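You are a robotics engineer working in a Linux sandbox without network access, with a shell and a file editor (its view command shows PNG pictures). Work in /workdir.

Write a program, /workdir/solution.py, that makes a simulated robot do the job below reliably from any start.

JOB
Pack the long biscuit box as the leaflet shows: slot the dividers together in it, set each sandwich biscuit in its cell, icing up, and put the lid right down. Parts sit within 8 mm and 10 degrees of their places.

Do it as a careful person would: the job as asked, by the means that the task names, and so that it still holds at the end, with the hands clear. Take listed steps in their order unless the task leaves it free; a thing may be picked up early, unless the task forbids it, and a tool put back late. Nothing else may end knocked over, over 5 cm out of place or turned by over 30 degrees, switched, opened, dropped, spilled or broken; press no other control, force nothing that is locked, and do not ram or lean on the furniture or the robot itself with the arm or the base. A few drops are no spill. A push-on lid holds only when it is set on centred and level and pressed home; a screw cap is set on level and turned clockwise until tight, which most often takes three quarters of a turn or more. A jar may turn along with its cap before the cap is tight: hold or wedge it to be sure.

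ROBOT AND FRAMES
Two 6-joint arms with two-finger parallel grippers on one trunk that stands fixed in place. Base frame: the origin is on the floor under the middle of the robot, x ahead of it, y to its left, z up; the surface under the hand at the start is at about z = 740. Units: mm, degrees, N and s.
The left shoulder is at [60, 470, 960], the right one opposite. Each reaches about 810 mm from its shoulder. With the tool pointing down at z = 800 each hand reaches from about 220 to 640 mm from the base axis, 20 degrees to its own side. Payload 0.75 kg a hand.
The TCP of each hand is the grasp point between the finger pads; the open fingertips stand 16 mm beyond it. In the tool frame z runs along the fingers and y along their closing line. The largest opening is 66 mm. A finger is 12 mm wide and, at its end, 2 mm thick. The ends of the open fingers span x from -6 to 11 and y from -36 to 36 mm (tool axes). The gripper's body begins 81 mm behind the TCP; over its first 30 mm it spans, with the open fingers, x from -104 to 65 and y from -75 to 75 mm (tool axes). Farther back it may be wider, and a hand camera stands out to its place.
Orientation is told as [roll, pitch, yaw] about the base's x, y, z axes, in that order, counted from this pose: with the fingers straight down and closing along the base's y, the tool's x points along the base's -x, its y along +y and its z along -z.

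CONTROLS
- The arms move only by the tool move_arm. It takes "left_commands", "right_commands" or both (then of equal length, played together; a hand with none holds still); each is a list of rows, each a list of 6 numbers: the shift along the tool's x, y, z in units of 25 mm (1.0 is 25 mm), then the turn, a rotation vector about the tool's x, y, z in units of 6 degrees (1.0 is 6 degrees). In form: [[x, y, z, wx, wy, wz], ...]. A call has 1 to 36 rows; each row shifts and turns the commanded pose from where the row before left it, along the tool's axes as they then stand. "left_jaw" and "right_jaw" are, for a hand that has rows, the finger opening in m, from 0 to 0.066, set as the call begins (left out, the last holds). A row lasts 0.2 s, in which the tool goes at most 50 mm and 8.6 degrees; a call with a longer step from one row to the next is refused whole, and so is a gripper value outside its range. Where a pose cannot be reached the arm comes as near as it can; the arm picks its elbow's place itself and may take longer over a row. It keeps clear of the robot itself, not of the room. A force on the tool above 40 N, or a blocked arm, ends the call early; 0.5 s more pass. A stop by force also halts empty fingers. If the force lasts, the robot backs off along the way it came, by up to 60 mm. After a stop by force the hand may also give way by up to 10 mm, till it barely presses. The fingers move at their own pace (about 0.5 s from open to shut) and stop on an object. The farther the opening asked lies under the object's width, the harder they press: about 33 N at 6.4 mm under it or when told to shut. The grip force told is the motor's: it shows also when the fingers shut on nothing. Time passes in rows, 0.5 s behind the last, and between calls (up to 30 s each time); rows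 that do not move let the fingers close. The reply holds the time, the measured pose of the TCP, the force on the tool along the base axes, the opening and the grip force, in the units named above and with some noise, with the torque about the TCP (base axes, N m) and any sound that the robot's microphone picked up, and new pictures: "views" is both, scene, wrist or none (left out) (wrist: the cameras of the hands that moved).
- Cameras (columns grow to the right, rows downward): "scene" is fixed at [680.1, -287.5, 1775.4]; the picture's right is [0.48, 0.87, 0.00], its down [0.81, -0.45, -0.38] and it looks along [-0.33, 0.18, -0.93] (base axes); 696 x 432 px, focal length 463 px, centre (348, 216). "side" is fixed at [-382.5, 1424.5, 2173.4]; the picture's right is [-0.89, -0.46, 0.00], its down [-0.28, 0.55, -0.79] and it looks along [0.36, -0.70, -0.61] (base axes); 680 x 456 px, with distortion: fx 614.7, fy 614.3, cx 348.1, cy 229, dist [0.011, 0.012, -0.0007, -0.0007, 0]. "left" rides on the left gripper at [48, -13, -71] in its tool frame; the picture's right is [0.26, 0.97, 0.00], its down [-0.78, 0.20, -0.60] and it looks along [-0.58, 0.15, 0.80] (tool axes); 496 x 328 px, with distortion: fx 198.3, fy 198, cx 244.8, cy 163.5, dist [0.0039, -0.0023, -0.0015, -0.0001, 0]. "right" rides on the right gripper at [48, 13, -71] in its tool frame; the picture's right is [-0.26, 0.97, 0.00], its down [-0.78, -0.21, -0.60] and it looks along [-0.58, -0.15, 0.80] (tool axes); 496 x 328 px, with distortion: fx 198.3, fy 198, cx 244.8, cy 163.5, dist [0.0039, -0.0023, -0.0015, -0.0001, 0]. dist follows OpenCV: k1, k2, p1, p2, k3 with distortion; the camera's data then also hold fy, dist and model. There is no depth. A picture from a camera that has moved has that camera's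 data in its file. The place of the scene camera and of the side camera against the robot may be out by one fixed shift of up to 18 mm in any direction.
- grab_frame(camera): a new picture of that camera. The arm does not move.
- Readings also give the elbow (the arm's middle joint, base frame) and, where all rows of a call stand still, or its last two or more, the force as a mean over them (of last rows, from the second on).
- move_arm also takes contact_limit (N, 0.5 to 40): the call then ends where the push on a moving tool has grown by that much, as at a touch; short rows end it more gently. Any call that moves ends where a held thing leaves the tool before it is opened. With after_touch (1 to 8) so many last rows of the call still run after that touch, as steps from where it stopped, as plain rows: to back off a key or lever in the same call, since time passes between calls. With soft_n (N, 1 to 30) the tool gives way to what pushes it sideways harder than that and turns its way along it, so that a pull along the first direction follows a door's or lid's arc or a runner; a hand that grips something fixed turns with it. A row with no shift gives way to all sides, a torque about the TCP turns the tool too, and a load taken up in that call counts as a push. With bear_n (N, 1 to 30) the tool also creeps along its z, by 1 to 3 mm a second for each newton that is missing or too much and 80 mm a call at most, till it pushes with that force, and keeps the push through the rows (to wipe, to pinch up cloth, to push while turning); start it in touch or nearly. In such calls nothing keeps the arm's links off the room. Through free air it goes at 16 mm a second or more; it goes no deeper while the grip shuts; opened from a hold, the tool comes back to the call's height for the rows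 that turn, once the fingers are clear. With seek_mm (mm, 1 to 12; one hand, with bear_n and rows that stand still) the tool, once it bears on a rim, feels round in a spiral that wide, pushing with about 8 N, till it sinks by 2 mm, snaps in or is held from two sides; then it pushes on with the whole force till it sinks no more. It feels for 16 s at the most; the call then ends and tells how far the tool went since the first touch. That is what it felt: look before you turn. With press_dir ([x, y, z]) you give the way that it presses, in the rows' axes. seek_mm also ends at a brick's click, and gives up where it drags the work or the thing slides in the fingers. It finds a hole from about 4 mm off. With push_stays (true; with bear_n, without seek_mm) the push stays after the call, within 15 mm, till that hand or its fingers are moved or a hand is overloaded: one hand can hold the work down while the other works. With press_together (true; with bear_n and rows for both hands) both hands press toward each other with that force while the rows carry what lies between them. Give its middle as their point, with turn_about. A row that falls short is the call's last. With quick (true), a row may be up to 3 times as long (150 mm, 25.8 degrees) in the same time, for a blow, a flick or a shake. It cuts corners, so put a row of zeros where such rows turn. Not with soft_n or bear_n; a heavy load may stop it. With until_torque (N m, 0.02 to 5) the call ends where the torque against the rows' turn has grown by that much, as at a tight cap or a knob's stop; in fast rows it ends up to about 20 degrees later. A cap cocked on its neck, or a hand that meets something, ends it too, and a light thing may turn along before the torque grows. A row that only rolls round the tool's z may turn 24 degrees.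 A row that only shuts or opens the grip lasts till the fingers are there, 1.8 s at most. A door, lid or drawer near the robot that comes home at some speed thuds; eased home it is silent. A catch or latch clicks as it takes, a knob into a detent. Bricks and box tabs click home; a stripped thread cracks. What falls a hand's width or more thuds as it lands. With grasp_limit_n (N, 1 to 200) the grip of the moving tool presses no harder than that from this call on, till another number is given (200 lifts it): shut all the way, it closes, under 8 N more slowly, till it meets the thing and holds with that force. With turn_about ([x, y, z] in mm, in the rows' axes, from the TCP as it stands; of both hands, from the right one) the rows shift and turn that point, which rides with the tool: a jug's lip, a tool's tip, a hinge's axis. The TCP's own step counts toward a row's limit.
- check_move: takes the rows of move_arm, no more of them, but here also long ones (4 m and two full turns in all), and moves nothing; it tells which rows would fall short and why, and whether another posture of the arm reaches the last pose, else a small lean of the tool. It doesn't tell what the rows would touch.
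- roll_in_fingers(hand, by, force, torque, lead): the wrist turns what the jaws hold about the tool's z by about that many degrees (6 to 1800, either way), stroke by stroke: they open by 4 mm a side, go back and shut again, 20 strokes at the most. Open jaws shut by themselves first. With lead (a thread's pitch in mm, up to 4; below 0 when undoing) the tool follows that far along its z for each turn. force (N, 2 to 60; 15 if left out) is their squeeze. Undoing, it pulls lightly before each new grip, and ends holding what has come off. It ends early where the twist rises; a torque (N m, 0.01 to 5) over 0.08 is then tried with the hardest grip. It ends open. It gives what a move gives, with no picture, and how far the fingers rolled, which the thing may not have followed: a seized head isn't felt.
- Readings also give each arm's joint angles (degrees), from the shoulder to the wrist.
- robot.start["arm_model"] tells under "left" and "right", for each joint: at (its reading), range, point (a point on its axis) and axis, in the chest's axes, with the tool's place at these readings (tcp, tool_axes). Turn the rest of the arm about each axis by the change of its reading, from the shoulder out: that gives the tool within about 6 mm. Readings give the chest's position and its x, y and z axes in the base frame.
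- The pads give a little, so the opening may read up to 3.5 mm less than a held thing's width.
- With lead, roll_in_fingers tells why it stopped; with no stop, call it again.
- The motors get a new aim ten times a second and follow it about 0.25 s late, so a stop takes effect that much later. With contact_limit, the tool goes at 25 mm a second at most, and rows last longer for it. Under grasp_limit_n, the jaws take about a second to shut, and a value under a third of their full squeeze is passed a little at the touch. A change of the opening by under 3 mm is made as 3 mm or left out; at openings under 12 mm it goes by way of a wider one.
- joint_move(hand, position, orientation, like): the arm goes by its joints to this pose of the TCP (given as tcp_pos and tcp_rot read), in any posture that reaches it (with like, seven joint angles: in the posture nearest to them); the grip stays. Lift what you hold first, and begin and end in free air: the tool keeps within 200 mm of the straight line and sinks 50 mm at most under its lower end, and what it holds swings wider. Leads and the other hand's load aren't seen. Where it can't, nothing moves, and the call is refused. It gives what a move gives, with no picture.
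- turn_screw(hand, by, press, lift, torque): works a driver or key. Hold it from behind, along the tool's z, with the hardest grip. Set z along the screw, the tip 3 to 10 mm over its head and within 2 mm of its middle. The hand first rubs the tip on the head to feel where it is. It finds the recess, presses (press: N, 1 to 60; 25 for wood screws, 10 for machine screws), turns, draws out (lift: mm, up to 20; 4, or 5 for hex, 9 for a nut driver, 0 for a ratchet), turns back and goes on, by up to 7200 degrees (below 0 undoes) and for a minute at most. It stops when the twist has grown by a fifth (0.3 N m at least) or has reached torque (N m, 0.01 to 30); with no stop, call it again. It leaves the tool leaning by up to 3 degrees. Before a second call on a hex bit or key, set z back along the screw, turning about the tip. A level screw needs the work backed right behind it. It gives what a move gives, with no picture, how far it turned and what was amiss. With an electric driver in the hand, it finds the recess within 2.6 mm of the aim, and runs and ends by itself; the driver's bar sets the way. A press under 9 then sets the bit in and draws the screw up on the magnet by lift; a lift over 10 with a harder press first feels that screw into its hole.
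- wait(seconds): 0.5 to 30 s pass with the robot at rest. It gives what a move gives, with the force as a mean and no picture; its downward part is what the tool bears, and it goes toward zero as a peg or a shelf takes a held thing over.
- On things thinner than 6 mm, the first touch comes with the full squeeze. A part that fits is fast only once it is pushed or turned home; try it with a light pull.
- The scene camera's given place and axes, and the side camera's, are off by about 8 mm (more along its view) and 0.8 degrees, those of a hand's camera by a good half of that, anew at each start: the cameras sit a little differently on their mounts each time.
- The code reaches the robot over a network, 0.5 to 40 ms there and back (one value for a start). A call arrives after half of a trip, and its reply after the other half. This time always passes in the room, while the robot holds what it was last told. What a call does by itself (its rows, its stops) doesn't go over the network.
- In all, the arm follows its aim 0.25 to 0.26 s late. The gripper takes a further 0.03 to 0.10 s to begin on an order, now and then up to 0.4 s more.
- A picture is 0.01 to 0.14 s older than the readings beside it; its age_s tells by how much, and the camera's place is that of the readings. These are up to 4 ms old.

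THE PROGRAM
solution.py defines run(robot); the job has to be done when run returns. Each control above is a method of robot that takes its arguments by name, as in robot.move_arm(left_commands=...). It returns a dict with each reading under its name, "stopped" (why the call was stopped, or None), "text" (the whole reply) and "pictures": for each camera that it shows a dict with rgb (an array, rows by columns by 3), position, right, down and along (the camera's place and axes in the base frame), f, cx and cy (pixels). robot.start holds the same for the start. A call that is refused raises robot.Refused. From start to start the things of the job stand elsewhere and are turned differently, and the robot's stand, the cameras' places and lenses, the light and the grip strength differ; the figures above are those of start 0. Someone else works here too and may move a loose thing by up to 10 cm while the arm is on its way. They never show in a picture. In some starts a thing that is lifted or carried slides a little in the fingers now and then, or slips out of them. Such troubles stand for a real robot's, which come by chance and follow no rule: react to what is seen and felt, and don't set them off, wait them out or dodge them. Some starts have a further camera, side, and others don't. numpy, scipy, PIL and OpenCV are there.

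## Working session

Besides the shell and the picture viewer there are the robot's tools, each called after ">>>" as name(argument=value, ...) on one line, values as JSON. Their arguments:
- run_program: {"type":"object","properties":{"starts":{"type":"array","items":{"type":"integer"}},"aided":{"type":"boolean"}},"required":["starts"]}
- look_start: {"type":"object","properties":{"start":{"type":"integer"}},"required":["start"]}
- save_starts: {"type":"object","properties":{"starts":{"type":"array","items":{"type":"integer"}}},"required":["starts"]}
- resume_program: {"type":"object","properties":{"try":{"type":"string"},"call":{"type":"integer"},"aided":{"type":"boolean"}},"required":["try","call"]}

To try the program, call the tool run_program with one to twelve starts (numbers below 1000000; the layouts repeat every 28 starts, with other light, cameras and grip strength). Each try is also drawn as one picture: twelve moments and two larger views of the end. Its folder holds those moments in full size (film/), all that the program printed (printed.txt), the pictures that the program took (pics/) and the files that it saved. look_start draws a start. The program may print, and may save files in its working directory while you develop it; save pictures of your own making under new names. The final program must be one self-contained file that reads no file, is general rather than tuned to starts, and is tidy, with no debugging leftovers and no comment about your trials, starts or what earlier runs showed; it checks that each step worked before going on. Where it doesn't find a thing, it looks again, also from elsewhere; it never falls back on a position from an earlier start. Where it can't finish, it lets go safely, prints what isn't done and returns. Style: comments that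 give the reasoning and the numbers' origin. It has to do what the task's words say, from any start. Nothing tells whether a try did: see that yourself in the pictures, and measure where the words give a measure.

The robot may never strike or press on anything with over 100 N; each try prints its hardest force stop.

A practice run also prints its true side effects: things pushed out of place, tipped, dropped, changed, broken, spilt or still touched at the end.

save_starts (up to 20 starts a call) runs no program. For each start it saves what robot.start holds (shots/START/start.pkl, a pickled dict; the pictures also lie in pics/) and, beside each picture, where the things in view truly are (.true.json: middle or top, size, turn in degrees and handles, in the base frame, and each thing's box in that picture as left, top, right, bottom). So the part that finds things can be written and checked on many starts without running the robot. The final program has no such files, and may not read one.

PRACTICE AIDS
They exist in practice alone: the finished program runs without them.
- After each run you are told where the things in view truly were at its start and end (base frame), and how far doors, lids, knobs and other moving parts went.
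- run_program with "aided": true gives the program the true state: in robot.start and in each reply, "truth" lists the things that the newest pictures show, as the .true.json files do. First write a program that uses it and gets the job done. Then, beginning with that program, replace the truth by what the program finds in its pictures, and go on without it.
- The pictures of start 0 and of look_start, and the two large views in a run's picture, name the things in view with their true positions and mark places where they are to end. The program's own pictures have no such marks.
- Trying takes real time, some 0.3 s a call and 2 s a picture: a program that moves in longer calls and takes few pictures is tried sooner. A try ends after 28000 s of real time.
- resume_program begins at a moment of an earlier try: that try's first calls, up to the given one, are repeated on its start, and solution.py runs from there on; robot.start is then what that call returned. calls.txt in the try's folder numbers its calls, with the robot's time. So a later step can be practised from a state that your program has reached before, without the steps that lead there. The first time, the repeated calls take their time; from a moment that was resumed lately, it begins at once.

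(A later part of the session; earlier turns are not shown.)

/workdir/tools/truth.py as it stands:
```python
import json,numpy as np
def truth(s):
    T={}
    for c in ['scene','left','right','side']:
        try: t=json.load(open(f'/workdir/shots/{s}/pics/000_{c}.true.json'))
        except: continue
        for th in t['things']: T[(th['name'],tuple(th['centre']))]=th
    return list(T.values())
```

```bash
cd /workdir && cat src/60_control.py src/80_job.py src/90_run.py
```

```text
# ---------------------------------------------------------------------------------------------
# Moving and looking with one arm.
# ---------------------------------------------------------------------------------------------

FULL_STRETCH = 604.0
JOINT_RANGE = np.array([(-175, 175), (-104, 70), (2, 178), (-175, 175), (-105, 126), (-175, 175)])
PARK = {"left": flat(300, 420, 960, 0) @ DOWN, "right": flat(320, -440, 960, 0) @ DOWN}
# The robot keeps knuckles and camera off its own bench, which check_move puts at x = 171.
BENCH_EDGE, BENCH_TOP = 176.0, 865.0
HAND_CORNERS = [(x, y, -30) for x in (-25, 25) for y in (-59, 59)] + [(65, -20, -81), (65, 20, -81)]
# Friction lets each joint trail its aim by about this much, either way, and the arm sags. At the
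# shoulder both grow with the reach; these are the values at 480 mm.
TRAIL = np.array([0.2, 0.72, 0.4, 0.12, 0.12, 0.28])
SAG = np.array([0.0, -1.0, -0.4, 0.0, -0.1, 0.0])
LEAST_STEP = np.array([0.05, 0.1, 0.1, 0.15, 0.15, 0.15])
# The true joint angles differ from the read ones by a fixed part and a part that varies with the
# posture (standard deviations, degrees).
FIXED_ERROR = np.array([0.7, 0.7, 0.7, 3.0, 3.0, 3.0])
VARYING_ERROR = np.array([0.15, 0.3, 0.3, 0.6, 0.6, 0.6])


class Trouble(Exception):
    """A step didn't work."""


def between(side, A, B, part):
    """A pose on the way from A to B. The wrist goes straight, so it stays within reach, and the
    hand turns the way round that the last joint allows."""
    wrists, yaws, leans = [], [], []
    for T in (A, B):
        q = joints(side, T)
        wrists.append(T[:3, 3] - WRIST_TO_TCP * T[:3, 2])
        yaws.append(q[0] - q[5] + wrap(yaw_of(T @ DOWN) - q[0] + q[5]))
        leans.append(unstep(turn("z", -yaws[-1]) @ T @ DOWN) * (0, 0, 0, 1, 1, 1))
    wrist, yaw, lean, height = ((1 - part) * a + part * b for a, b in (wrists, yaws, leans, (A[2, 3], B[2, 3])))
    T = turn("z", yaw) @ step(lean) @ DOWN
    T[:3, 3] = *(wrist + WRIST_TO_TCP * T[:3, 2])[:2], height
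    return T


class Hand:
    """One arm. Poses given to it and told by it are true ones, as far as it has learnt them."""

    def __init__(self, robot, side):
        self.robot, self.side = robot, side
        self.unlearn()
        self.sag = SAG
        self.mount = self.view = None
        self.held = self.grip = self.width = self.source = None
        self.note(robot.start)
        self.anchor(joints(side, PARK[side]))

    def unlearn(self):
        """Knows nothing yet of the joints' error: its fixed part, its present value and its spread."""
        self.fixed, self.offset, self.spread, self.seen_at = None, np.zeros(6), np.diag(FIXED_ERROR ** 2), None

    def note(self, reply):
        self.reply = reply
        angles = Rotation.from_euler("xyz", reply[self.side + "_tcp_rot"], degrees=True)
        self.read = pose(reply[self.side + "_tcp_pos"], angles.as_matrix()) @ DOWN
        self.q = joints(self.side, self.read)
        self.opening, self.squeeze = reply[self.side + "_opening"], reply[self.side + "_grip_force"]

    @property
    def T(self):
        return forward(self.side, self.q + self.offset)

    def reaches(self, T, margin=0.0):
        """Whether the arm can take a pose, with a margin in mm or, at most of the joints, in degrees."""
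        q, corners = joints(self.side, T), apply(T, HAND_CORNERS)
        spare = 2 + margin * np.array([1, 0.2, 1, 1, 1, 1])
        return (stretch(self.side, T) < FULL_STRETCH - margin and q[4] > 5
                and ((corners[:, 0] > BENCH_EDGE + margin) | (corners[:, 2] > BENCH_TOP + margin)).all()
                and (np.abs(q - JOINT_RANGE.mean(axis=1)) < np.ptp(JOINT_RANGE, axis=1) / 2 - spare).all())

    def load(self, T):
        return np.array([1, apart(T, pose(SHOULDER[self.side])) / 480, 1, 1, 1, 1])

    def idle(self):
        """The aim at which the arm rests where it is."""
        return self.q + self.load(self.read) * self.sag

    def anchor(self, aim):
        """Rows count from the commanded pose, which no reading tells and which slowly strays from
        their sum. A move by the joints, in free air, makes it known."""
        T = forward(self.side, aim) @ DOWN
        angles = Rotation.from_matrix(T[:3, :3]).as_euler("xyz", degrees=True)
        self.note(self.robot.joint_move(hand=self.side, position=T[:3, 3].tolist(), orientation=angles.tolist(),
                                        like=self.reply[self.side + "_joint angles"]))
        self.aim = aim

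    def play(self, aims, jaw=None, **options):
        """Sends a row for each of these joint aims. Tells whether they all ran."""
        rows = []
        for a, b in zip([self.aim] + aims, aims):
            whole = unstep(inv(forward(self.side, a)) @ forward(self.side, b))
            parts = np.linspace(0, 1, int(max(norm(whole[:3]) / 48, norm(whole[3:]) / 8)) + 2)
            poses = [forward(self.side, a + part * (b - a)) for part in parts]
            rows += [(unstep(inv(A) @ B) / (25, 25, 25, 6, 6, 6)).tolist() for A, B in zip(poses, poses[1:])]
        if jaw is not None:
            options[self.side + "_jaw"] = jaw / 1000
        for first in range(0, len(rows), 36):
            self.note(self.robot.move_arm(**{self.side + "_commands": rows[first:first + 36]}, **options))
            if self.reply["stopped"]:
                # The robot then aims to stay where it has got to.
                self.aim = self.idle()
                return False
        self.aim = aims[-1]
        return True

    def move(self, *goals, pace=30.0, touching=False, jaw=None):
        """Goes through the goals at up to pace mm a row, each joint aimed ahead by its trail."""
        path, A = [], self.T
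        for B in goals:
            if not self.reaches(B):
                raise Trouble(f"the {self.side} arm can't reach {B[:3, 3].round()}")
            probe = [between(self.side, A, B, part) for part in np.linspace(0, 1, 13)]
            moves = np.array([unstep(inv(a) @ b) for a, b in zip(probe, probe[1:])])
            rows = 12 * max(norm(moves[:, :3]).max() / pace, norm(moves[:, 3:]).max() / min(pace / 4, 6.0))
            parts = np.linspace(0, 1, int(rows) + 2)[1:]
            if B is goals[-1]:
                # A joint that is eased to rest ends the same way behind its aim each time.
                parts = np.r_[parts[:-1], 1 - parts[0] * np.array([0.4, 0.12, 0.0])]
            path += [between(self.side, A, B, part) for part in parts]
            A = B
        track = np.array([self.q] + [joints(self.side, T) - self.offset for T in path])
        ways = np.zeros_like(track)
        for j in range(6):
            # Between its turning points a joint goes one way. One that has next to no way to go is
            # aimed at the middle of its play, where it stays put.
            steps = np.diff(track[:, j])
            turns = np.r_[0, np.flatnonzero(steps[1:] * steps[:-1] <= 0) + 1, len(steps)]
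            for a, b in zip(turns, turns[1:]):
                if abs(track[b, j] - track[a, j]) > LEAST_STEP[j]:
                    ways[a + 1:b + 1, j] = np.sign(steps[a])
        done = self.play([q + self.load(T) * (self.sag + way * TRAIL) for q, way, T in zip(track[1:], ways[1:], path)], jaw)
        if done and not touching:
            # Each move ends with a millimetre or so of chance error, so only part of a miss is learnt.
            self.sag = np.clip(self.sag + 0.3 * (track[-1] - self.q), SAG - 1, SAG + 1)
            done = norm(self.T[:3, 3] - A[:3, 3]) < 15
        return done

    def settle(self, T, within, points=((0, 0, TIP),), tries=6):
        """Comes down on T again and again, till some points of the tool rest close enough to their places.

        A small step alone would stick or overshoot; a run-up from above repeats to half a millimetre.
        """
        for _ in range(tries):
            miss = apply(self.T, points) - apply(T, points)
            if norm(miss[:, :2]).max() < within and np.abs(miss[:, 2]).max() < 2 * within + 0.3:
                break
            self.move(shift(z=5) @ T, T, pace=2.5)

    def relax(self):
        """Aims each joint within its friction of where it is, so that the arm presses on nothing."""
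        play = 0.7 * self.load(self.read) * TRAIL
        self.play([np.clip(self.aim, self.idle() - play, self.idle() + play)])

    def wait(self, seconds):
        self.note(self.robot.wait(seconds=seconds))

    def set_jaw(self, opening, **options):
        self.play([self.aim] * 2, opening, **options)

    def shut(self, force=200.0):
        """Shuts the fingers. Each order drives them a step further into a soft thing, so it is
        repeated only while they hardly press."""
        for _ in range(3):
            self.set_jaw(0.0, grasp_limit_n=force)
            self.wait(1.0)
            if self.squeeze > 0.8:
                break

    def holds(self):
        """Fingers that have lost their thing go on shutting."""
        return self.opening > 0.5 * self.width

    def strain(self, T):
        """How awkward a pose is: near full stretch, near the end of the roll, or with the wrist
        straight, where its two rolls work against each other."""
        if not self.reaches(T, 7):
            return np.inf
        q = joints(self.side, T)
        return ((max(stretch(self.side, T) - 545, 0) / 25) ** 2 + (q[5] / 130) ** 4 + (q[3] / 70) ** 2
                + (max(30 - q[4], 0) / 10) ** 2)

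    def look(self):
        """A new picture. What was learnt of the arm's error in another posture fades."""
        self.play([self.aim], views="wrist")
        view = self.view = View(self.reply["pictures"][self.side])
        if self.mount is None:
            mount, share = find_mount(view, inv(self.read) @ view.T, self.opening)
            if share < 0.7:
                return None
            self.mount = mount
        if self.seen_at is not None:
            keep = np.exp(-norm(self.q - self.seen_at) / 30)
            if self.fixed is not None:
                self.offset = self.fixed + keep * (self.offset - self.fixed)
                self.spread = keep ** 2 * self.spread[:6, :6]
            self.spread[:6, :6] += np.diag(2 * (1 - keep ** 2) * VARYING_ERROR ** 2 + 0.03 ** 2)
        self.seen_at = self.q
        view.T = self.T @ self.mount
        hide_fingers(view, self.mount, self.opening)
        return view

    def locate(self, thing, T, others, doubt, least):
        """Measures, in the last picture, a thing that stands about at T, and the arm's own error
        with it. doubt tells how far its x, y, z and yaw may be out; None goes on from the last
        measurement of a thing that has stayed put. Tells whether the least share of it showed."""
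        prior = self.spread if doubt is None else block_diag(self.spread[:6, :6], np.diag(doubt) ** 2)
        root = np.linalg.cholesky(prior)
        # Close up, the box's own walls may not fix its place along them; the dividers' tops do.
        cards = [other for other in others if thing.kind is BOX and other.seat is not None and other.kind in (LONG, SHORT)]
        matched = [(thing.kind.shape, thing.T)] + [(card.kind.shape.crest(), card.T) for card in cards]
        passive = [(other.kind.shape, other.T) for other in others if other not in cards]

        def seen(v, shapes):
            x = root @ v
            U = inv(forward(self.side, self.q + self.offset + x[:6]) @ self.mount) @ T @ flat(*x[6:]) @ inv(thing.T)
            return [(shape, U @ place) for shape, place in shapes]

        def covers(v):
            return seen(v, passive) + ([(self.held.kind.shape, inv(self.mount) @ self.grip)] if self.held else [])

        reaches = (20, 14, 9, 5, 3, 2) if thing.kind.radius > 30 else (14, 9, 5, 3, 2)
        fit = None
        # A long thing's sides fit well even where its ends don't, so a poor fit is tried from farther along.
        for along in (0, -16, 16) if thing.kind.radius > 100 and doubt is not None else (0,):
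            if fit is None or fit.share < 0.8:
                trial = fit_outline(self.view, lambda v: seen(v, matched), np.ones(10), covers, reaches,
                                    np.linalg.solve(root, along * np.eye(10)[7]))
                fit = trial if fit is None or trial.share > fit.share + 0.05 else fit
        # A fit that has to bend the arm by over 4.5 standard deviations lies on the wrong edges.
        if fit.share < least or fit.matched < max(25, 48 * least) or norm(fit.x[:10 if doubt is None else 6]) > 4.5:
            return False
        x = root @ fit.x
        self.spread = root @ np.linalg.inv(np.eye(10) + fit.information) @ root.T
        self.offset = self.offset + x[:6]
        self.view.T = self.T @ self.mount
        thing.T = T @ flat(*x[6:])
        return True

    def locate_held(self, others, doubt):
        """Measures, in the last picture, how the held thing sits in the fingers. doubt is the play
        that a grip leaves it; in case it has slid, a much wider play is tried as well."""
        covers = [(other.kind.shape, inv(self.view.T) @ other.T) for other in others]
        kind = self.held.kind
        # A biscuit is soft: it shows as narrow as the opening, and a little longer for that.
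        narrow = min(self.opening / breadth(kind, inv(self.grip)), 1) if kind in BISCUITS else 1
        squash = about(self.grip[:3, 3] * (1, 0, 1), np.diag([narrow ** -0.3, narrow, 1, 1]))

        def grip(x):
            return about((0, 0, TIP), step(x)) @ self.grip

        near, far = (fit_outline(self.view, lambda x: [(kind.shape, inv(self.mount) @ squash @ grip(x))],
                                 np.multiply(doubt, wider), lambda x: covers, reaches)
                     for wider, reaches in ((1, (12, 8, 5, 3, 2)), (4, (30, 24, 18, 12, 8, 5, 3, 2))))
        fit = far if far.share > max(near.share + 0.15, 0.6) and far.matched > near.matched + 3 else near
        # Much of the outline may be lost in the hand's shadow or against a like colour.
        if fit.share < 0.3 or fit.matched < 8:
            return False
        self.grip = grip(fit.x)
        self.held.T = self.T @ self.grip
        return True

# ---------------------------------------------------------------------------------------------
# Checking what has been packed.
# ---------------------------------------------------------------------------------------------

# How far a part may be from its seat: sideways, in height, tilted and turned. These lie inside the
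# job's 8 mm and 10 degrees by what a picture may err. The lid may have pushed the box along.
LIMITS = {LONG: (4, 3.5, 1.8, 2), SHORT: (5, 4, 5, 7.5), LID: (25, 4, 2, 8),
          HEART: (7.5, 5, 8, 9), FLOWER: (7.5, 5, 8, 9), ROUND: (7.5, 5, 8, 16)}


def faults(kind, seat, found):
    error = inv(seat) @ found
    return np.abs([norm(error[:2, 3]), error[2, 3], tilt_of(error), yaw_of(error)]) > LIMITS[kind]


def examine(table, hand, part):
    """Where a packed part lies in the box; None if it doesn't show. The hand's last picture serves
< truncated lines 284-388 >
..., touching=True)
    if apply(inv(table.box.T) @ hand.held.T, (0, -100, 0))[2] > FLOOR + 4:
        raise Trouble("the long divider doesn't go down")
    return CARD_OPENING


def insert_short(table, hand, seat):
    """A short divider goes past the rim askew, which gives its ends 4 mm of room, and is then
    turned square, so that the walls centre it over the funnel of the long divider's slot."""
    y = seat[1, 3]
    table.offer(hand, flat(0, y, RIM + 14, ASKEW), CARD_PLAY)
    table.put(hand, flat(0, y, RIM + 3, ASKEW), pace=4)
    table.steady(hand, flat(0, y, RIM + 3, ASKEW), 1.5)
    table.put(hand, flat(0, y, RIM - 6, ASKEW), pace=3, touching=True)
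    for _ in range(3):
        table.put(hand, flat(0, y, RIM - 8, 0), pace=10, touching=True)
        table.inspect(hand, CARD_PLAY)
        # The two slots meet 12 mm over the seat. The card sticks on the funnel, unless it is waggled.
        table.put(hand, shift(z=15) @ seat, pace=2.5, touching=True)
        table.steady(hand, shift(z=15) @ seat, 1.2)
        table.put(hand, *(shift(0, aside, z) @ seat for aside, z in ((0, 11), (-2, 9), (2, 7), (-2, 5), (0, 3))),
                  pace=1.5, touching=True)
        if (inv(table.box.T @ seat) @ hand.held.T)[2, 3] < 7:
            table.put(hand, shift(z=-2) @ seat, pace=2.5, touching=True)
            return CARD_OPENING
    raise Trouble("the short divider doesn't go into its slot")


def square_up(table, seat):
    """A short divider can swivel in its slot. A pinch on its top edge, above the biscuits, sets it square."""
    hand = table.right
    _, grip = easiest(hand, CARD_GRIPS[SHORT], table.box.T @ seat)
    # Near the cells' corners the biscuits leave room for the fingertips.
    x, _, z = apply(grip, WEDGE[:4]).T
    table.approach(hand, table.box, shift(-14 - x.mean(), 0, CARD_HEIGHT - 4 - z.min()) @ seat @ grip, 17.0)
    hand.shut()
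    hand.set_jaw(14.0)
    table.rise(hand)
    glance(table, hand)


# ---------------------------------------------------------------------------------------------
# The biscuits.
# ---------------------------------------------------------------------------------------------

# Where the pads find two faces opposite each other: x, y and the tool's yaw.
HOLDS = {HEART: [(x, y, yaw + half) for half in (0, 180) for x, y, yaw in ((6.6, 0, 0), (2, -3.8, 44), (2, 3.8, -44))],
         FLOWER: [(0, 0, yaw) for yaw in range(30, 360, 60)],
         ROUND: [(0, 0, yaw) for yaw in range(0, 360, 15)]}
# Well under the 7 N that dent baked goods, as the fingers pass their limit at the touch.
GENTLE = 2.5
BISCUIT_PLAY = (3, 2, 2, 2, 3, 5)


def fall(kind, grip, place):
    """How far the opened fingers have to stay above their grip on a biscuit at this pose in the
    box, so that each clears the walls of the cell that it dips into by 1.2 mm."""
    edges = np.vstack([WEDGE[:4] + part * (WEDGE[4:] - WEDGE[:4]) for part in np.linspace(0, 0.7, 35)])
    height = 0.0
    for side in (1, -1):
        points = apply(place @ grip, on_finger(edges, side, breadth(kind, grip) + 3))
        x, y, _ = points[:4].mean(axis=0)
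        middle = np.copysign(PITCH / 2, x), PITCH * np.clip(np.round(y / PITCH), -2, 2)
        top = np.where((np.abs(points[:, :2]) > (50, 126)).any(axis=1), RIM, FLOOR + CARD_HEIGHT)
        height = np.max(top - points[:, 2], where=(np.abs(points[:, :2] - middle) > 23.8).any(axis=1), initial=height)
    return height


def biscuit_grips(kind, *places):
    """Grips on a biscuit, the dearer the less deep they get at these poses in the box. Leaning by
    over 35 degrees there, the hand's camera would hit the rim."""
    options = []
    for (x, y, yaw), lean in itertools.product(HOLDS[kind], range(0, 36 if places else 50, 7)):
        grip = pinch(x, y, BISCUIT_HEIGHT - 4, yaw, lean)
        options.append(((lean / 20) ** 2 + sum((fall(kind, grip, place) / 7) ** 2 for place in places), grip))
    return options


def in_box(table, thing):
    """A list of the thing's pose in the box, which is empty if it lies elsewhere."""
    return [inv(table.box.T) @ thing.T] if over(table.box, thing.T) else []


def take_biscuit(table, hand, biscuit, grip):
    width = breadth(biscuit.kind, grip)
    opening = width + 17
    for place in in_box(table, biscuit):
        # In a cell the fingers have just room, and only near the top.
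        grip, opening = shift(z=min(fall(biscuit.kind, grip, place), 4)) @ grip, width + 4
    # A biscuit is soft, and gives by up to 8 mm.
    table.take(hand, biscuit, grip, opening, (width - 13, width + 4), GENTLE)


def take_stock(table):
    """Finds the biscuits on the tray to the left. They stand alike, so the hearts tell how all face."""
    hearts = table.find(table.left, HEART, TRAY, SPOTS["left"][0], 4)
    table.front = np.median([yaw_of(heart.T) for heart in hearts])
    for yaw in (None, 0, 55, -55):
        wanted = {kind: sum(k is kind for k, _ in PLAN) - len(table.loose(kind)) for kind in BISCUITS}
        middle = np.mean([thing.T[:2, 3] for kind in BISCUITS for thing in table.loose(kind)], axis=0)
        if any(wanted.values()) and (yaw is None or table.overlook(table.left, (*middle, TABLE), 270, yaw)):
            for kind, most in wanted.items():
                table.spot(table.left, kind, TRAY, middle, most)
    # From afar, the flutes of a round biscuit are too fine to tell its turn.
    for biscuit in table.loose(ROUND):
        biscuit.T = flat(*biscuit.T[:3, 3], table.front)


def hand_over(table, biscuit, taker, options, goal):
    """Where no arm reaches both the biscuit and its cell, the other one sets it down half way."""
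    giver = table.left if taker is table.right else table.right
    if table.spots is None:
        table.spots = table.clearing()
    spots = []
    for x, y, room in table.spots:
        S = shift(x, y, TABLE)
        # 40 mm are room for the open fingers beside a wall.
        if not any(over(thing, S, 40) if thing.kind in (BOX, LID) else apart(thing.T, S) < 62
                   for thing in table.things if thing is not biscuit and thing.seat is None):
            far = max(norm(S[:2, 3] - shoulder[:2]) for shoulder in SHOULDER.values())
            spots.append(((max(32 - room, 0) / 4) ** 2 + (max(far - 530, 0) / 30) ** 2 + (max(265 - x, 0) / 12) ** 2, S))
    gives = biscuit_grips(biscuit.kind, *in_box(table, biscuit))
    gives, takes = ([option for option in grips if np.isfinite(hand.strain(T @ option[1]))] or grips
                    for hand, grips, T in ((giver, gives, biscuit.T), (taker, options, goal)))
    plans = [(np.inf, None, None)]
    for tried, (cost, spot) in enumerate(sorted(spots, key=lambda spot: spot[0])[:45:3]):
        if tried >= 3 and np.isfinite(cheapest(plans)[0]):
            break
        for rest in (spot @ turn("z", yaw) for yaw in range(-180, 180, 30)):
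            giving, grip = easiest(giver, gives, biscuit.T, rest)
            plans.append((cost + giving + easiest(taker, takes, rest, goal)[0], grip, rest))
    _, grip, rest = cheapest(plans)
    if grip is None:
        table.spots = None
        raise Trouble("there is no room on the table to hand a biscuit over")
    take_biscuit(table, giver, biscuit, grip)
    table.set_down(giver, rest, BISCUIT_PLAY)


def fetch_biscuit(table, kind, cell):
    if table.front is None:
        take_stock(table)
    loose = table.find(table.left, kind, TRAY, SPOTS["left"][0])
    # One that has gone astray in the box comes first, alone.
    loose = [thing for thing in loose if in_box(table, thing)][:1] or loose
    options, goal = biscuit_grips(kind, cell, *in_box(table, loose[0])), table.box.T @ cell
    plans = [(*easiest(hand, options, thing.T, goal), hand, thing) for hand in table.hands for thing in loose]
    # Other things being equal, the biscuits that the right arm can reach are kept for its cells.
    cost, grip, hand, biscuit = min(plans, key=lambda plan: plan[0] - plan[3].T[1, 3] / 300)
    if cost > (1e3 if in_box(table, biscuit) else 7):
        options = biscuit_grips(kind, cell)
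        hand = min(table.hands, key=lambda hand: easiest(hand, options, goal)[0])
        biscuit = max(loose, key=lambda thing: apart(thing.T, pose(SHOULDER[hand.side])))
        hand_over(table, biscuit, hand, options, goal)
        _, grip = easiest(hand, options, biscuit.T, goal)
    take_biscuit(table, hand, biscuit, grip)


def insert_biscuit(table, hand, cell):
    kind, above = hand.held.kind, shift(z=RIM) @ table.nudge @ cell
    table.offer(hand, shift(z=10) @ above, BISCUIT_PLAY)
    table.put(hand, above, pace=3)
    table.steady(hand, above, 1.2)
    grip, low = hand.grip, shift(z=fall(kind, inv(hand.grip), cell) + 0.5 - RIM) @ above
    table.put(hand, low, pace=4, touching=True)
    found, hand.grip = table.inspect(hand, BISCUIT_PLAY, box=False), grip
    if faults(kind, low, found)[1:3].any():
        # It has swivelled in the fingers, away from the wall. Set down, it stands level again.
        table.nudge = pose(np.r_[found[:2, 2], 0] * 3 / max(norm(found[:2, 2]), 0.15))
        table.set_down(hand, shift(z=2) @ hand.source)
        raise Trouble(f"the {kind.name} has caught on a wall")
    table.nudge = np.eye(4)
    return breadth(kind, inv(grip)) + 3


# ---------------------------------------------------------------------------------------------
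# The lid.
# ---------------------------------------------------------------------------------------------

LID_PLAY = (4, 2, 3, 1.5, 3, 2)
# The bow is 46 mm long and 30 wide. It is best held by its ends, else by two of its corners.
LID_GRIPS = [(cost + (lean / 25) ** 2, pinch(0, 0, LID_HEIGHT + 7 + lean / 15, yaw, lean))
             for yaw, cost in ((0, 0), (33, 2), (-33, 2)) for lean in range(0, 49, 4)]
# The opening beforehand, the widths between which the fingers have to stop, and their force.
BOW_GRIP = OPEN, (38, 60), 25.0


def fetch_lid(table, kind, seat):
    if not table.loose(LID) and LID not in table.lost:
        # A last look at everything, before it is covered.
        table.see_box(table.right)
        for part in table.packed():
            confirm(table, table.right, part)
    lid = table.find(table.right, LID, TABLE, table.box.T[:2, 3] + (150, 0))[0]

    def plan(*places):
        return cheapest((*easiest(hand, LID_GRIPS, lid.T, table.box.T @ place), hand, table.box.T @ place)
                        for hand in table.hands for place in places)

    if plan(seat)[0] > 4 and not in_box(table, lid):
        # A grip that reaches so far is a poor one for fitting the lid: it is laid across the box first.
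        _, grip, hand, rest = plan(*(flat(0, 0, RIM, yaw) for yaw in (-55, -40, -25, 25, 40, 55)))
        table.take(hand, lid, grip, *BOW_GRIP)
        table.set_down(hand, rest, LID_PLAY)
    _, grip, hand, _ = plan(seat)
    table.take(hand, lid, grip, *BOW_GRIP)


def insert_lid(table, hand, seat):
    """The lid has 1.5 mm of play, so one corner is hooked over the box's corner first and drawn
    against it; the rest then comes down square."""
    def hooked(out, z, slant):
        return shift(-out, -out, z) @ about((-57, -135, 0), turn("x", 1.7 * slant) @ turn("y", -4 * slant))

    table.offer(hand, hooked(5, RIM + 12, 0), LID_PLAY)
    table.put(hand, hooked(5, RIM + 12, 1), hooked(5, RIM + 2, 1), pace=3)
    table.inspect(hand, LID_PLAY)
    table.put(hand, hooked(5, RIM + 5, 1), hooked(5, RIM - 6, 1), pace=2.5, touching=True)
    table.put(hand, hooked(-2.5, RIM - 6, 1), pace=2, touching=True)
    table.put(hand, hooked(-1.5, RIM - 8, 0), pace=2, touching=True)
    # Aimed 6 mm too deep, the soft arm presses it home with some 6 N.
    table.put(hand, shift(z=-6) @ seat, pace=2, touching=True)
    if faults(LID, seat, table.inspect(hand, LID_PLAY, box=False))[1:3].any():
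        raise Trouble("the lid doesn't go down")
    return OPEN


# ---------------------------------------------------------------------------------------------
# The job.
# ---------------------------------------------------------------------------------------------

# The leaflet's steps, as parts and their seats in the box: the long divider, the short ones, the
# back row of biscuits and the front row, each from the left, and the lid.
ROWS = {26: (HEART, FLOWER, ROUND, HEART, FLOWER), -26: (FLOWER, HEART, ROUND, FLOWER, HEART)}
# The long divider's bent ends take 3 mm off two of the corner cells, which shifts their middles.
TABS = {(26, 4): 1.5, (-26, 0): -1.5}
PLAN = ([(LONG, shift(z=FLOOR))] + [(SHORT, shift(0, (1.5 - i) * PITCH, FLOOR)) for i in range(4)]
        + [(kind, shift(x, (2 - i) * PITCH + TABS.get((x, i), 0), FLOOR))
           for x, row in ROWS.items() for i, kind in enumerate(row)]
        + [(LID, shift(z=RIM + 2 - LID_HEIGHT))])
WAYS = {LONG: (fetch_card, insert_long), SHORT: (fetch_card, insert_short), LID: (fetch_lid, insert_lid),
        **{kind: (fetch_biscuit, insert_biscuit) for kind in BISCUITS}}


def undone(table):
    return [(kind, seat) for kind, seat in PLAN if not any(part.seat is seat for part in table.packed())]


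def pack(table, kind, seat):
    """One step of the leaflet. After a failed attempt the part may still be in a hand."""
    fetch, insert = WAYS[kind]
    if not table.holder():
        fetch(table, kind, seat)
    hand = table.holder()
    part = hand.held
    opening = insert(table, hand, seat)
    part.seat, part.level_doubt = seat, 0.5
    table.let_go(hand, opening, table.box.T @ seat)
    glance(table, hand, box=kind is not LID)
    # The fingers may have swivelled a short divider beside a biscuit's cell.
    beside = [card for card in table.packed() if kind in BISCUITS and card.kind is SHORT and apart(card.seat, seat) < PITCH]
    for checked in [part] + beside:
        confirm(table, hand, checked)


def put_back(table):
    """Sets what a hand holds down where it came from."""
    hand = table.holder()
    if hand:
        table.set_down(hand, hand.source, BISCUIT_PLAY)


def run(robot):
    table = Table(robot)
    troubles = in_a_row = 0
    while undone(table) and in_a_row < 6 and troubles < 20:
        try:
            # After two failures a new grip may help, but a divider wouldn't stand up again.
            if in_a_row in (2, 4) and undone(table)[0][0] not in CARD_GRIPS:
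                put_back(table)
            if table.box is None:
                table.get_bearings()
            pack(table, *undone(table)[0])
            in_a_row = 0
        except (Trouble, robot.Refused) as trouble:
            print(f"Trouble: {trouble}.")
            troubles, in_a_row = troubles + 1, in_a_row + 1
    for finish in (put_back, lambda table: table.park(table.right), lambda table: table.park(table.left)):
        try:
            finish(table)
        except (Trouble, robot.Refused) as trouble:
            print(f"Trouble: {trouble}.")
    left_out = ", ".join(kind.name for kind, _ in undone(table))
    print(f"Not done. Still to be packed: {left_out}." if left_out else "The box is packed and its lid is down.")
```

```bash
cd /workdir && sed -n 10,135p src/80_job.py
```

```text
def faults(kind, seat, found):
    error = inv(seat) @ found
    return np.abs([norm(error[:2, 3]), error[2, 3], tilt_of(error), yaw_of(error)]) > LIMITS[kind]


def examine(table, hand, part):
    """Where a packed part lies in the box; None if it doesn't show. The hand's last picture serves
    first. A fault is believed only when a second view shows one too."""
    seen = []
    for yaw in (None, 0, 50, -50):
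        if yaw is None or (table.overlook(hand, part.T[:3, 3], 200, yaw) and (part.kind is LID or table.see(hand, table.box))):
            found = table.measure(hand, part)
            if found is not None:
                seen.append(found)
                if len(seen) == 2 or not faults(part.kind, part.seat, found).any():
                    break
    return seen[-1] if seen else None


def glance(table, hand, box=True):
    """Looks down past the opened fingers."""
    hand.set_jaw(OPEN)
    hand.look()
    if box and not table.see(hand, table.box):
        table.see_box(hand)


def confirm(table, hand, part):
    """Makes sure that a part sits in its seat. One that doesn't counts as loose again."""
    found = examine(table, hand, part)
    # A swivelled divider narrows the cells beside it, which matters till they are filled.
    swivel = 4.5 if any(kind in BISCUITS and apart(seat, part.seat) < PITCH for kind, seat in undone(table)) else 7.5
    for _ in range(2 if part.kind is SHORT else 0):
        if found is not None and not faults(SHORT, part.seat, found)[:3].any() and abs(yaw_of(found)) > swivel:
            square_up(table, part.seat)
            found = examine(table, table.right, part)
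    if found is None:
        table.forget(part)
        raise Trouble(f"the {part.kind.name} doesn't show in its place")
    if faults(part.kind, part.seat, found).any():
        part.T, part.seat, part.level_doubt = table.box.T @ found, None, 2.0
        raise Trouble(f"the {part.kind.name} doesn't sit right")
    if part.kind is SHORT:
        part.T = table.box.T @ part.seat @ turn("z", yaw_of(found))


# ---------------------------------------------------------------------------------------------
# The dividers.
# ---------------------------------------------------------------------------------------------

# The pads square up a card between them, so it can only slide and turn in its own plane.
CARD_PLAY = (3, 0.4, 3, 0.5, 2, 0.5)
CARD_OPENING = 20.0
ASKEW = 23.0
# The greatest strain() at which the arm still steers a card into its slot.
EASY = 6.5
CARD_GRIPS = {LONG: [((lean / 15) ** 2, pinch(0, -100, CARD_HEIGHT - 8, 90, lean)) for lean in (0, 10, 20, 30)],
              SHORT: [((lean / 20) ** 2, pinch(-22 + lean / 6, 0, CARD_HEIGHT - 7, 0, lean)) for lean in range(0, 46, 5)]}


def draw_box(table, draw):
    """Shifts the box, by the long divider in it."""
    hand = table.right
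    _, grip = easiest(hand, CARD_GRIPS[LONG], table.box.T)
    table.approach(hand, table.box, shift(z=FLOOR) @ grip, CARD_OPENING)
    hand.shut()
    table.carry(hand, pose(draw) @ hand.T, pace=3, touching=True)
    hand.relax()
    hand.set_jaw(CARD_OPENING)
    table.rise(hand)
    table.see_box(hand)


def fetch_card(table, kind, seat):
    """The dividers stand on the mat to the right of the box, the short ones behind the long one."""
    hand = table.right
    cards = table.find(hand, kind, MAT, table.box.T[:2, 3] + (-30 if kind is LONG else 100, -330), 4)

    def plan(draw=(0, 0, 0)):
        """The easiest grip, were the box shifted by draw. A divider is the same from either end."""
        goal = pose(draw) @ table.box.T @ seat
        return cheapest((*easiest(hand, CARD_GRIPS[kind], T, goal, goal @ turn("z", ASKEW * (kind is SHORT))), card, T)
                        for card in cards for T in (card.T, card.T @ turn("z", 180)))

    if kind is SHORT and plan()[0] > EASY:
        # The slot lies out of easy reach, so the box is drawn just far enough toward the shoulder.
        way = (SHOULDER[hand.side] - table.box.T[:3, 3]) * (1, 1, 0)
        draws = [far * way / norm(way) for far in (15, 25, 35, 42)]
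        draw_box(table, next((draw for draw in draws if plan(draw)[0] < EASY - 0.5), draws[-1]))
    cost, grip, card, card.T = plan()
    if not np.isfinite(cost):
        raise Trouble(f"no grip reaches both the {kind.name} and its place")
    table.take(hand, card, grip, CARD_OPENING, (0.3, 4.0))


def insert_long(table, hand, seat):
    """The long divider has 1 mm of play all round, less than the arm's error over its length. So
    it is held near its right end, where the camera sees it, and its left end is dipped in first
    and slid into the corner, which then guides it."""
    def slanted(x, y, z, yaw, dip):
        return shift(x, y, z) @ about((0, -128, 0), turn("z", yaw) @ turn("x", -dip))

    # The fingers hide the far end, so against the box a picture tells little about the slant.
    play = np.multiply(CARD_PLAY, (1, 1, 1, 1, 0.1, 1))
    table.offer(hand, slanted(0, -8, RIM + 16, -1.5, 0), CARD_PLAY)
    table.put(hand, slanted(0, -8, RIM + 18, -1.5, 2), slanted(0, -8, RIM + 4, -1.5, 4.2), pace=4)
    table.put(hand, slanted(-1, -4, RIM + 4, 0, 4.2), slanted(-1, 1, RIM + 4, 0, 4.2), pace=2, touching=True)
    table.inspect(hand, play)
    table.put(hand, slanted(-1, 1.2, RIM + 7, -0.2, 4.2), slanted(-1, 1.2, RIM - 7, -0.2, 3), pace=2, touching=True)
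    table.inspect(hand, play)
    # Drawn back, the far end is free of the wall, where its friction would have a long lever.
    table.put(hand, slanted(0, -1.5, RIM - 10, 0, 3), shift(0, -1, -1) @ seat, pace=3, touching=True)
    if apply(inv(table.box.T) @ hand.held.T, (0, -100, 0))[2] > FLOOR + 4:
        raise Trouble("the long divider doesn't go down")
    return CARD_OPENING


def insert_short(table, hand, seat):
    """A short divider goes past the rim askew, which gives its ends 4 mm of room, and is then
    turned square, so that the walls centre it over the funnel of the long divider's slot."""
    y = seat[1, 3]
    table.offer(hand, flat(0, y, RIM + 14, ASKEW), CARD_PLAY)
    table.put(hand, flat(0, y, RIM + 3, ASKEW), pace=4)
    table.steady(hand, flat(0, y, RIM + 3, ASKEW), 1.5)
```

```bash
cd /workdir && cat src/70_table.py
```

```text
# ---------------------------------------------------------------------------------------------
# Finding things, taking them and carrying them.
# ---------------------------------------------------------------------------------------------

# Spots to look at in a search. A picture from 300 mm covers some 200 mm ahead and 500 mm across.
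SPOTS = {"left": [(x, y) for x in (450, 300, 600) for y in (190, -50, 420)],
         "right": [(x, y) for x in (420, 560, 280) for y in (-130, -430, 50)]}
# Nothing of the job stands higher than the box, so all is carried over this level.
CLEAR = TABLE + RIM + 14
OPEN = 66.0


def pinch(x, y, z, yaw, lean):
    """A tool pose whose pads, 4 mm above their tips, meet at a point. A lean about the closing
    line draws the wrist back to the camera's side and leaves the pads upright."""
    return flat(x, y, z, yaw) @ turn("y", -lean) @ DOWN @ shift(-1.7, 0, 4 - TIP)


def easiest(hand, options, *stations, lift=48.0):
    """Of (cost, tool pose on a thing) options, the one that is easiest at all the thing's stations
    and at the height lift over them."""
    costs = [cost + max(hand.strain(shift(z=z) @ S @ G) for S in stations for z in {0, lift}) for cost, G in options]
    return min(costs), options[int(np.argmin(costs))][1]


def cheapest(plans):
    return min(plans, key=lambda plan: plan[0])


def over(thing, T, margin=0.0):
    """Whether T lies over the footprint of the box or of the lid."""
    return (np.abs((inv(thing.T) @ T)[:2, 3]) < np.array([57, 135]) + margin).all()


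class Table:
    """What is known of the things on the table, and the two hands that work there."""

    def __init__(self, robot):
        self.hands = self.right, self.left = Hand(robot, "right"), Hand(robot, "left")
        self.things, self.lost, self.searches = [], {}, 0
        self.box = self.front = self.spots = None
        self.nudge = np.eye(4)

    def packed(self):
        return [thing for thing in self.things if thing.seat is not None]

    def loose(self, kind):
        return [thing for thing in self.things if thing.kind is kind and thing.seat is None]

    def holder(self):
        return next((hand for hand in self.hands if hand.held), None)

    def around(self, thing):
        """The things that may cover this one in a picture."""
        return [other for other in self.things if other not in (thing, self.left.held, self.right.held)
                and apart(other.T, thing.T) < other.kind.radius + thing.kind.radius + 40]

    def forget(self, thing):
        """The next search for this kind of thing begins where this one has got lost."""
        self.things.remove(thing)
        self.lost[thing.kind] = thing.T[:2, 3]

    def carry(self, hand, *goals, **how):
        """Moves, and makes sure that the arm got through and still holds what it held."""
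        done = hand.move(*goals, **how)
        stop = hand.reply["stopped"] or "it is held back"
        if hand.held:
            thing = hand.held
            thing.T = hand.T @ hand.grip
            if not done:
                hand.wait(1.5)
            if not hand.holds():
                hand.held = None
                self.forget(thing)
                raise Trouble(f"the {thing.kind.name} has slipped out of the fingers")
        if not done:
            raise Trouble(f"the {hand.side} arm has stopped short: {stop}")

    def rise(self, hand):
        """Lifts the fingertips, and what they hold, straight up over everything."""
        for attempt in range(3):
            low = apply(hand.T, (0, 0, TIP))[2]
            if hand.held:
                low = min(low, apply(hand.T @ hand.grip, hand.held.kind.shape.corners)[:, 2].min())
            if low < CLEAR - 5:
                if attempt:
                    # So far behind its aim, the arm isn't aimed where it is thought to be.
                    hand.aim = hand.idle()
                self.carry(hand, shift(z=CLEAR - low) @ hand.T, pace=8, touching=True)

    def park(self, hand):
        if apart(hand.T, PARK[hand.side]) > 30:
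            self.rise(hand)
            self.carry(hand, PARK[hand.side], pace=45)

    def travel(self, hand, T):
        """Goes to T over everything, with the other hand out of the way. Empty fingers open wide."""
        self.park(self.left if hand is self.right else self.right)
        self.rise(hand)
        self.carry(hand, T, pace=25 if hand.held else 45, jaw=None if hand.held else OPEN)

    def overlook(self, hand, point, distance=300.0, yaw=0.0):
        """Shows a point to the hand's camera, 18 degrees off the fingers' line, where they hide nothing."""
        ray = np.array([-np.sin(np.radians(18)), 0, np.cos(np.radians(18))])
        options = []
        for turned, lean in itertools.product(range(-90, 91, 15), range(-10, 50, 5)):
            T = turn("z", yaw + turned) @ turn("y", -lean) @ DOWN @ pose((-48, 0, 71) - distance * ray)
            options.append(((turned / 45) ** 2 + (lean / 20) ** 2, T))
        cost, T = easiest(hand, options, pose(point), lift=0)
        if np.isfinite(cost):
            self.travel(hand, pose(point) @ T)
            return hand.look()

    def taken(self, kind, T, sought=None):
        """Whether a thing of this kind is already known at T."""
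        return any(other.kind is kind and other is not sought and apart(other.T, T) < 20 for other in self.things)

    def candidates(self, view, kind, base, middle, radius, sought=None):
        """search(), without the places of the other things that are known."""
        found = []
        for score, T in search(view, kind, base, middle, radius):
            # Box and lid are both pink frames, but only the lid has a white ribbon across it.
            ribbon = sample(view.share("card"), view.pixels(apply(T, [(x, 0, LID_HEIGHT) for x in range(-40, 41, 5)])))
            mistaken = kind in (BOX, LID) and (ribbon.mean() > 0.6) != (kind is LID)
            if kind is SHORT and over(self.box, T, 10):
                # In the box, only what stands across its middle part isn't a piece of the long divider.
                place = inv(self.box.T) @ T
                mistaken = abs(wrap(yaw_of(place), 180)) > 45 or abs(place[1, 3]) > 2 * PITCH
            # Till the arms are calibrated, a picture is laid flat at a wrong slant and matches less well.
            if score > (0.5 if self.box else 0.3) and not mistaken and not self.taken(kind, T, sought):
                found.append(T)
        return found

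    def spot(self, hand, kind, base, middle, most=1, astray=False):
        """Adds the things of a kind that the hand's last picture shows well to those known.
        One that has gone astray may lie on the table, on tray or mat, or at any height in the box."""
        found = []
        for T in self.candidates(hand.view, kind, base, middle, 200)[:most + 3]:
            level_doubt = 0.5 if not astray else 8.0 if over(self.box, T, 10) else 3.0
            thing = Thing(kind, facing(kind, T, self.front or 0), level_doubt)
            # The shaded foot of a short divider may blend into the mat.
            least = 0.56 if kind is SHORT else 0.72
            if (len(found) < most and hand.view.shows(hand.view.pixels(apply(T, kind.shape.points))).mean() > 0.7
                    and hand.locate(thing, thing.T, self.around(thing), (25, 25, level_doubt, 10), least)
                    and not self.taken(thing.kind, thing.T)):
                self.things.append(thing)
                found.append(thing)
        return found

    def find(self, hand, kind, base, near, most=1):
        """The loose things of a kind, or the one that has got lost, which may lie at any height.
        Looks near a point from three sides, and then all over the table, till such a thing shows."""
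        found, bases, astray = self.loose(kind), [base], kind in self.lost
        if astray:
            near, found, bases = self.lost.pop(kind), [], [base, TABLE + RIM - 10]
            hand = self.left if near[1] > 0 else self.right
        spots = sorted(SPOTS[hand.side], key=lambda spot: norm(np.array(spot) - near))
        # No two searches in a row look from the same side.
        self.searches += not found
        for spot, yaw in [(near, 0), (near, 55), (near, -55)] + [(spot, 0) for spot in spots]:
            if not found and self.overlook(hand, (*spot, TABLE), yaw=yaw + 20 * (self.searches % 3 - 1)):
                for base in bases:
                    found = found or self.spot(hand, kind, base, spot, most, astray)
        if not found:
            if astray and over(self.box, shift(*near)):
                # Nothing may be packed on top of it.
                self.lost[kind] = near
            raise Trouble(f"no {kind.name} is to be seen")
        return found

    def see(self, hand, thing):
        """Measures a thing in the hand's last picture: where it was, or else somewhere near."""
        before, doubt = thing.T, (15, 15, thing.level_doubt, 10)
        # Seen edge on, little more of a divider shows than its top.
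        found = hand.locate(thing, before, self.around(thing), doubt, 0.4 if thing.kind is SHORT else 0.5)
        if not found:
            for T in self.candidates(hand.view, thing.kind, before[2, 3], before[:2, 3], thing.kind.radius, thing)[:3]:
                found = found or hand.locate(thing, facing(thing.kind, T, yaw_of(before)), self.around(thing), doubt, 0.65)
        # A fit may slip by one flute of a round biscuit.
        thing.T = facing(thing.kind, thing.T, yaw_of(before))
        if found and thing is self.box:
            for part in self.packed():
                part.T = thing.T @ inv(before) @ part.T
        return found

    def see_box(self, hand):
        """Looks for the box from farther off, and from more than one side if need be."""
        near = self.box.T[:2, 3]
        for offset, yaw in (((0, 0), 0), ((0, 0), 45), ((0, 0), -45), ((70, 0), 0), ((-70, 0), 0)):
            if self.overlook(hand, (*(near + offset), TABLE), 280, yaw) and self.see(hand, self.box):
                return
        raise Trouble("the box isn't to be seen")

    def calibrate(self, hand, near):
        """Learns an arm's fixed error from views of the box, which is level and of known size."""
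        self.things.clear()
        hand.unlearn()
        box, views = self.find(hand, BOX, TABLE, near)[0], 0
        for y, distance, yaw in ((0, 230, 0), (60, 200, -45), (-60, 200, 45), (0, 280, 20), (0, 260, -20)):
            if views < 3 and self.overlook(hand, apply(box.T, (0, y, RIM)), distance, yaw):
                views += hand.locate(box, box.T, [], None, 0.55)
        if views < 2:
            raise Trouble(f"the box doesn't show clearly to the {hand.side} camera")
        hand.fixed = hand.offset
        return box

    def get_bearings(self):
        """Calibrates both arms. An error at the waist can't be told from the place of the box, so
        the two waists are turned till both arms agree on that place."""
        right = self.calibrate(self.right, SPOTS["right"][0])
        left = self.box = self.calibrate(self.left, right.T[:2, 3])
        levers = [np.cross((0, 0, 1), box.T[:3, 3] - SHOULDER[side])[:2] for box, side in ((left, "left"), (right, "right"))]
        turns = np.degrees(np.linalg.solve(np.c_[levers[0], -levers[1]], (right.T - left.T)[:2, 3]))
        # A greater difference than the waists can have means that the box was moved in between.
        if np.abs(turns).max() < 3.5 * FIXED_ERROR[0]:
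            for hand, angle in zip((self.left, self.right), turns):
                hand.fixed = hand.offset = hand.offset + (angle, 0, 0, 0, 0, 0)
            self.box.T = about(SHOULDER["left"], turn("z", turns[0])) @ left.T

    def approach(self, hand, thing, grip, opening):
        """Brings the fingers, at this opening, to a pose on a thing that is measured just before."""
        first = thing.T
        self.rise(hand)
        with contextlib.suppress(hand.robot.Refused):
            hand.anchor(hand.idle())
        for _ in range(3):
            before = thing.T
            self.travel(hand, shift(z=32) @ before @ grip)
            if not (hand.look() and self.see(hand, thing)):
                if thing is self.box:
                    self.see_box(hand)
                else:
                    self.forget(thing)
                raise Trouble(f"the {thing.kind.name} isn't where it was")
            if apart(before, thing.T) < 8 and abs(wrap(yaw_of(before) - yaw_of(thing.T))) < 8:
                break
        if apart(first, thing.T) > 40:
            raise Trouble(f"the {thing.kind.name} has been moved")
        T = thing.T @ grip
        self.carry(hand, shift(z=16) @ T, pace=5, jaw=opening)
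        hand.settle(shift(z=16) @ T, 1.0)
        self.carry(hand, T, pace=3, touching=True)
        if hand.T[2, 3] > T[2, 3] + 5:
            raise Trouble(f"the fingers don't get down to the {thing.kind.name}")
        hand.settle(T, 1.5, tries=2)

    def take(self, hand, thing, grip, opening, widths, force=200.0):
        """Grips a thing and lifts it. The fingers must stop between the two widths."""
        self.approach(hand, thing, grip, opening)
        hand.shut(force)
        if not widths[0] < hand.opening < widths[1]:
            hand.set_jaw(opening)
            raise Trouble(f"the fingers have missed the {thing.kind.name}")
        hand.held, hand.grip, hand.width, hand.source = thing, inv(grip), hand.opening, thing.T
        self.rise(hand)

    def put(self, hand, *places, **how):
        """Carries the held thing through these poses in the box's frame."""
        self.carry(hand, *(self.box.T @ place @ inv(hand.grip) for place in places), **how)

    def steady(self, hand, place, within):
        """settle() for the held thing's outermost points, at a pose in the box's frame."""
        hand.settle(self.box.T @ place @ inv(hand.grip), within, apply(hand.grip, hand.held.kind.shape.corners))

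    def inspect(self, hand, doubt, box=True):
        """Measures the held thing and the box in one picture; gives the one's pose in the other."""
        if not (hand.look() and hand.locate_held(self.around(hand.held), doubt)):
            raise Trouble(f"the {hand.held.kind.name} doesn't show in the fingers")
        if box and not self.see(hand, self.box):
            self.see_box(hand)
            raise Trouble("the box isn't where it was")
        hand.held.T = hand.T @ hand.grip
        return inv(self.box.T) @ hand.held.T

    def offer(self, hand, place, doubt):
        """Brings the held thing to a pose over the box, and measures both from there."""
        for _ in range(4):
            self.travel(hand, self.box.T @ place @ inv(hand.grip))
            if norm(unstep(inv(place) @ self.inspect(hand, doubt))) < 7:
                return
        raise Trouble("the box doesn't stay put")

    def let_go(self, hand, opening, rest):
        """Opens the fingers and draws them out. The thing is taken to have come to rest at rest."""
        # An arm that still pressed would spring forward as the grip opens.
        hand.relax()
        hand.set_jaw(opening)
        hand.held.T, hand.held = rest, None
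        self.rise(hand)

    def set_down(self, hand, rest, doubt=None):
        """Sets the held thing down at a pose in the open; with a doubt, it is measured first."""
        self.travel(hand, shift(z=max(CLEAR - rest[2, 3], 14)) @ rest @ inv(hand.grip))
        if doubt and hand.look():
            hand.locate_held(self.around(hand.held), doubt)
        self.carry(hand, shift(z=0.5) @ rest @ inv(hand.grip), pace=4, touching=True)
        self.let_go(hand, min(hand.width + 20, OPEN), rest)

    def measure(self, hand, part):
        """The pose in the box's frame, tilted or not, of a packed part that lies in its seat or
        somewhat above it; None if it doesn't show so in the hand's last picture."""
        box = inv(hand.view.T) @ self.box.T
        covers = [(other.kind.shape, inv(hand.view.T) @ other.T) for other in self.around(part)]
        guesses = [part.seat, shift(z=10) @ part.seat]
        if part.kind is SHORT:
            guesses += [part.seat @ turn("z", angle) for angle in (-12, 12)]
        fits = [fit_outline(hand.view, lambda x: [(part.kind.shape, box @ guess @ step(x))],
                            (3, 3, 2, 2, 2, 5), lambda x: covers, (9, 5, 3, 2)) for guess in guesses]
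        # The seat is the likeliest, so another guess has to fit clearly better.
        best = int(np.argmax([fit.share - 0.1 * (i > 0) for i, fit in enumerate(fits)]))
        return guesses[best] @ step(fits[best].x) if fits[best].share > 0.5 and fits[best].matched > 15 else None

    def clearing(self):
        """Spots of bare table before the box. Each hand looks, as glare and shadow move with it."""
        x, y = np.meshgrid(np.arange(140, 520, 2.0), np.arange(-180, 180, 2.0), indexing="ij")
        bare = np.zeros(x.shape, bool)
        for hand in self.hands:
            view = self.overlook(hand, (self.box.T[0, 3] - 110, 0, TABLE), 280)
            if view:
                pixels = view.pixels(np.stack([x, y, 0 * x + TABLE], axis=-1))
                wood = view.shows(pixels) & (sample(view.share("wood"), pixels) > 0.5)
                lit = sample(view.smooth, pixels).max(axis=-1)
                # The floor beyond the edge is brown too, but lies in the dark.
                bare |= wood & (lit > 0.5 * np.percentile(np.r_[lit[wood], 0], 80))
        room = 2 * cv2.distanceTransform(np.pad(cv2.medianBlur(bare.astype(np.uint8), 5), 1), cv2.DIST_L2, 5)[1:-1, 1:-1]
        return np.stack([x, y, room], axis=-1)[::5, ::5][room[::5, ::5] > 20]
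```

```bash
cd /workdir && cat tools/sum.sh; cat tools/build.sh; timeout 300 python3 tools/mock.py 3 2>&1 | tail -15
```

```text
#!/bin/bash
# sum.sh run... : condensed log
for r in "$@"; do echo "== $r"; grep 'IN BOX\|MEASURED\|TROUBLE\|SOUND\|STOPPED\|^shut\|Error' /workdir/runs/$r/log.txt | cut -c1-110 | sed 's/ divider//; s/ biscuit//; s/   IN BOX/IN/; s/   MEASURED/=>/; s/^shut \([a-z]\)[a-z]* \([0-9.]* [0-9.]*\).*/shut \1 \2/; s/ yaw//; s/ tilt//'; done
#!/bin/bash
# build.sh [extra files...] : concatenates the library and the given files into solution.py
cd /workdir; cat "$@" > solution.py; python3 -m py_compile solution.py && wc -l solution.py
MOCK release heart from 17.9
Trouble: the heart doesn't sit right.
MOCK release round biscuit from 18.2
MOCK release heart from 16.5
MOCK release flower from 15.8
Trouble: the round biscuit doesn't sit right.
Trouble: the fingers have missed the round biscuit.
Trouble: the fingers have missed the round biscuit.
Trouble: the fingers have missed the round biscuit.
Trouble: the fingers have missed the round biscuit.
Trouble: the fingers have missed the round biscuit.
Not done. Still to be packed: round biscuit, lid.
mock 3: t=720 calls=445 pics=108 real=60 lo(-18,-2,-1) sh(0,77,-0) sh(0,-79,-0) sh(-0,26,-0) sh(-1,-26,-0) he(22,-55,1) fl(25,-98,0) ro(30,-4,-1) he(-25,-105,1) fl(22,53,1) fl(-22,-49,1) he(-28,55,-0) ro(-18,-3,-2) fl(-21,100,-1) he(32,107,0) li-
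```

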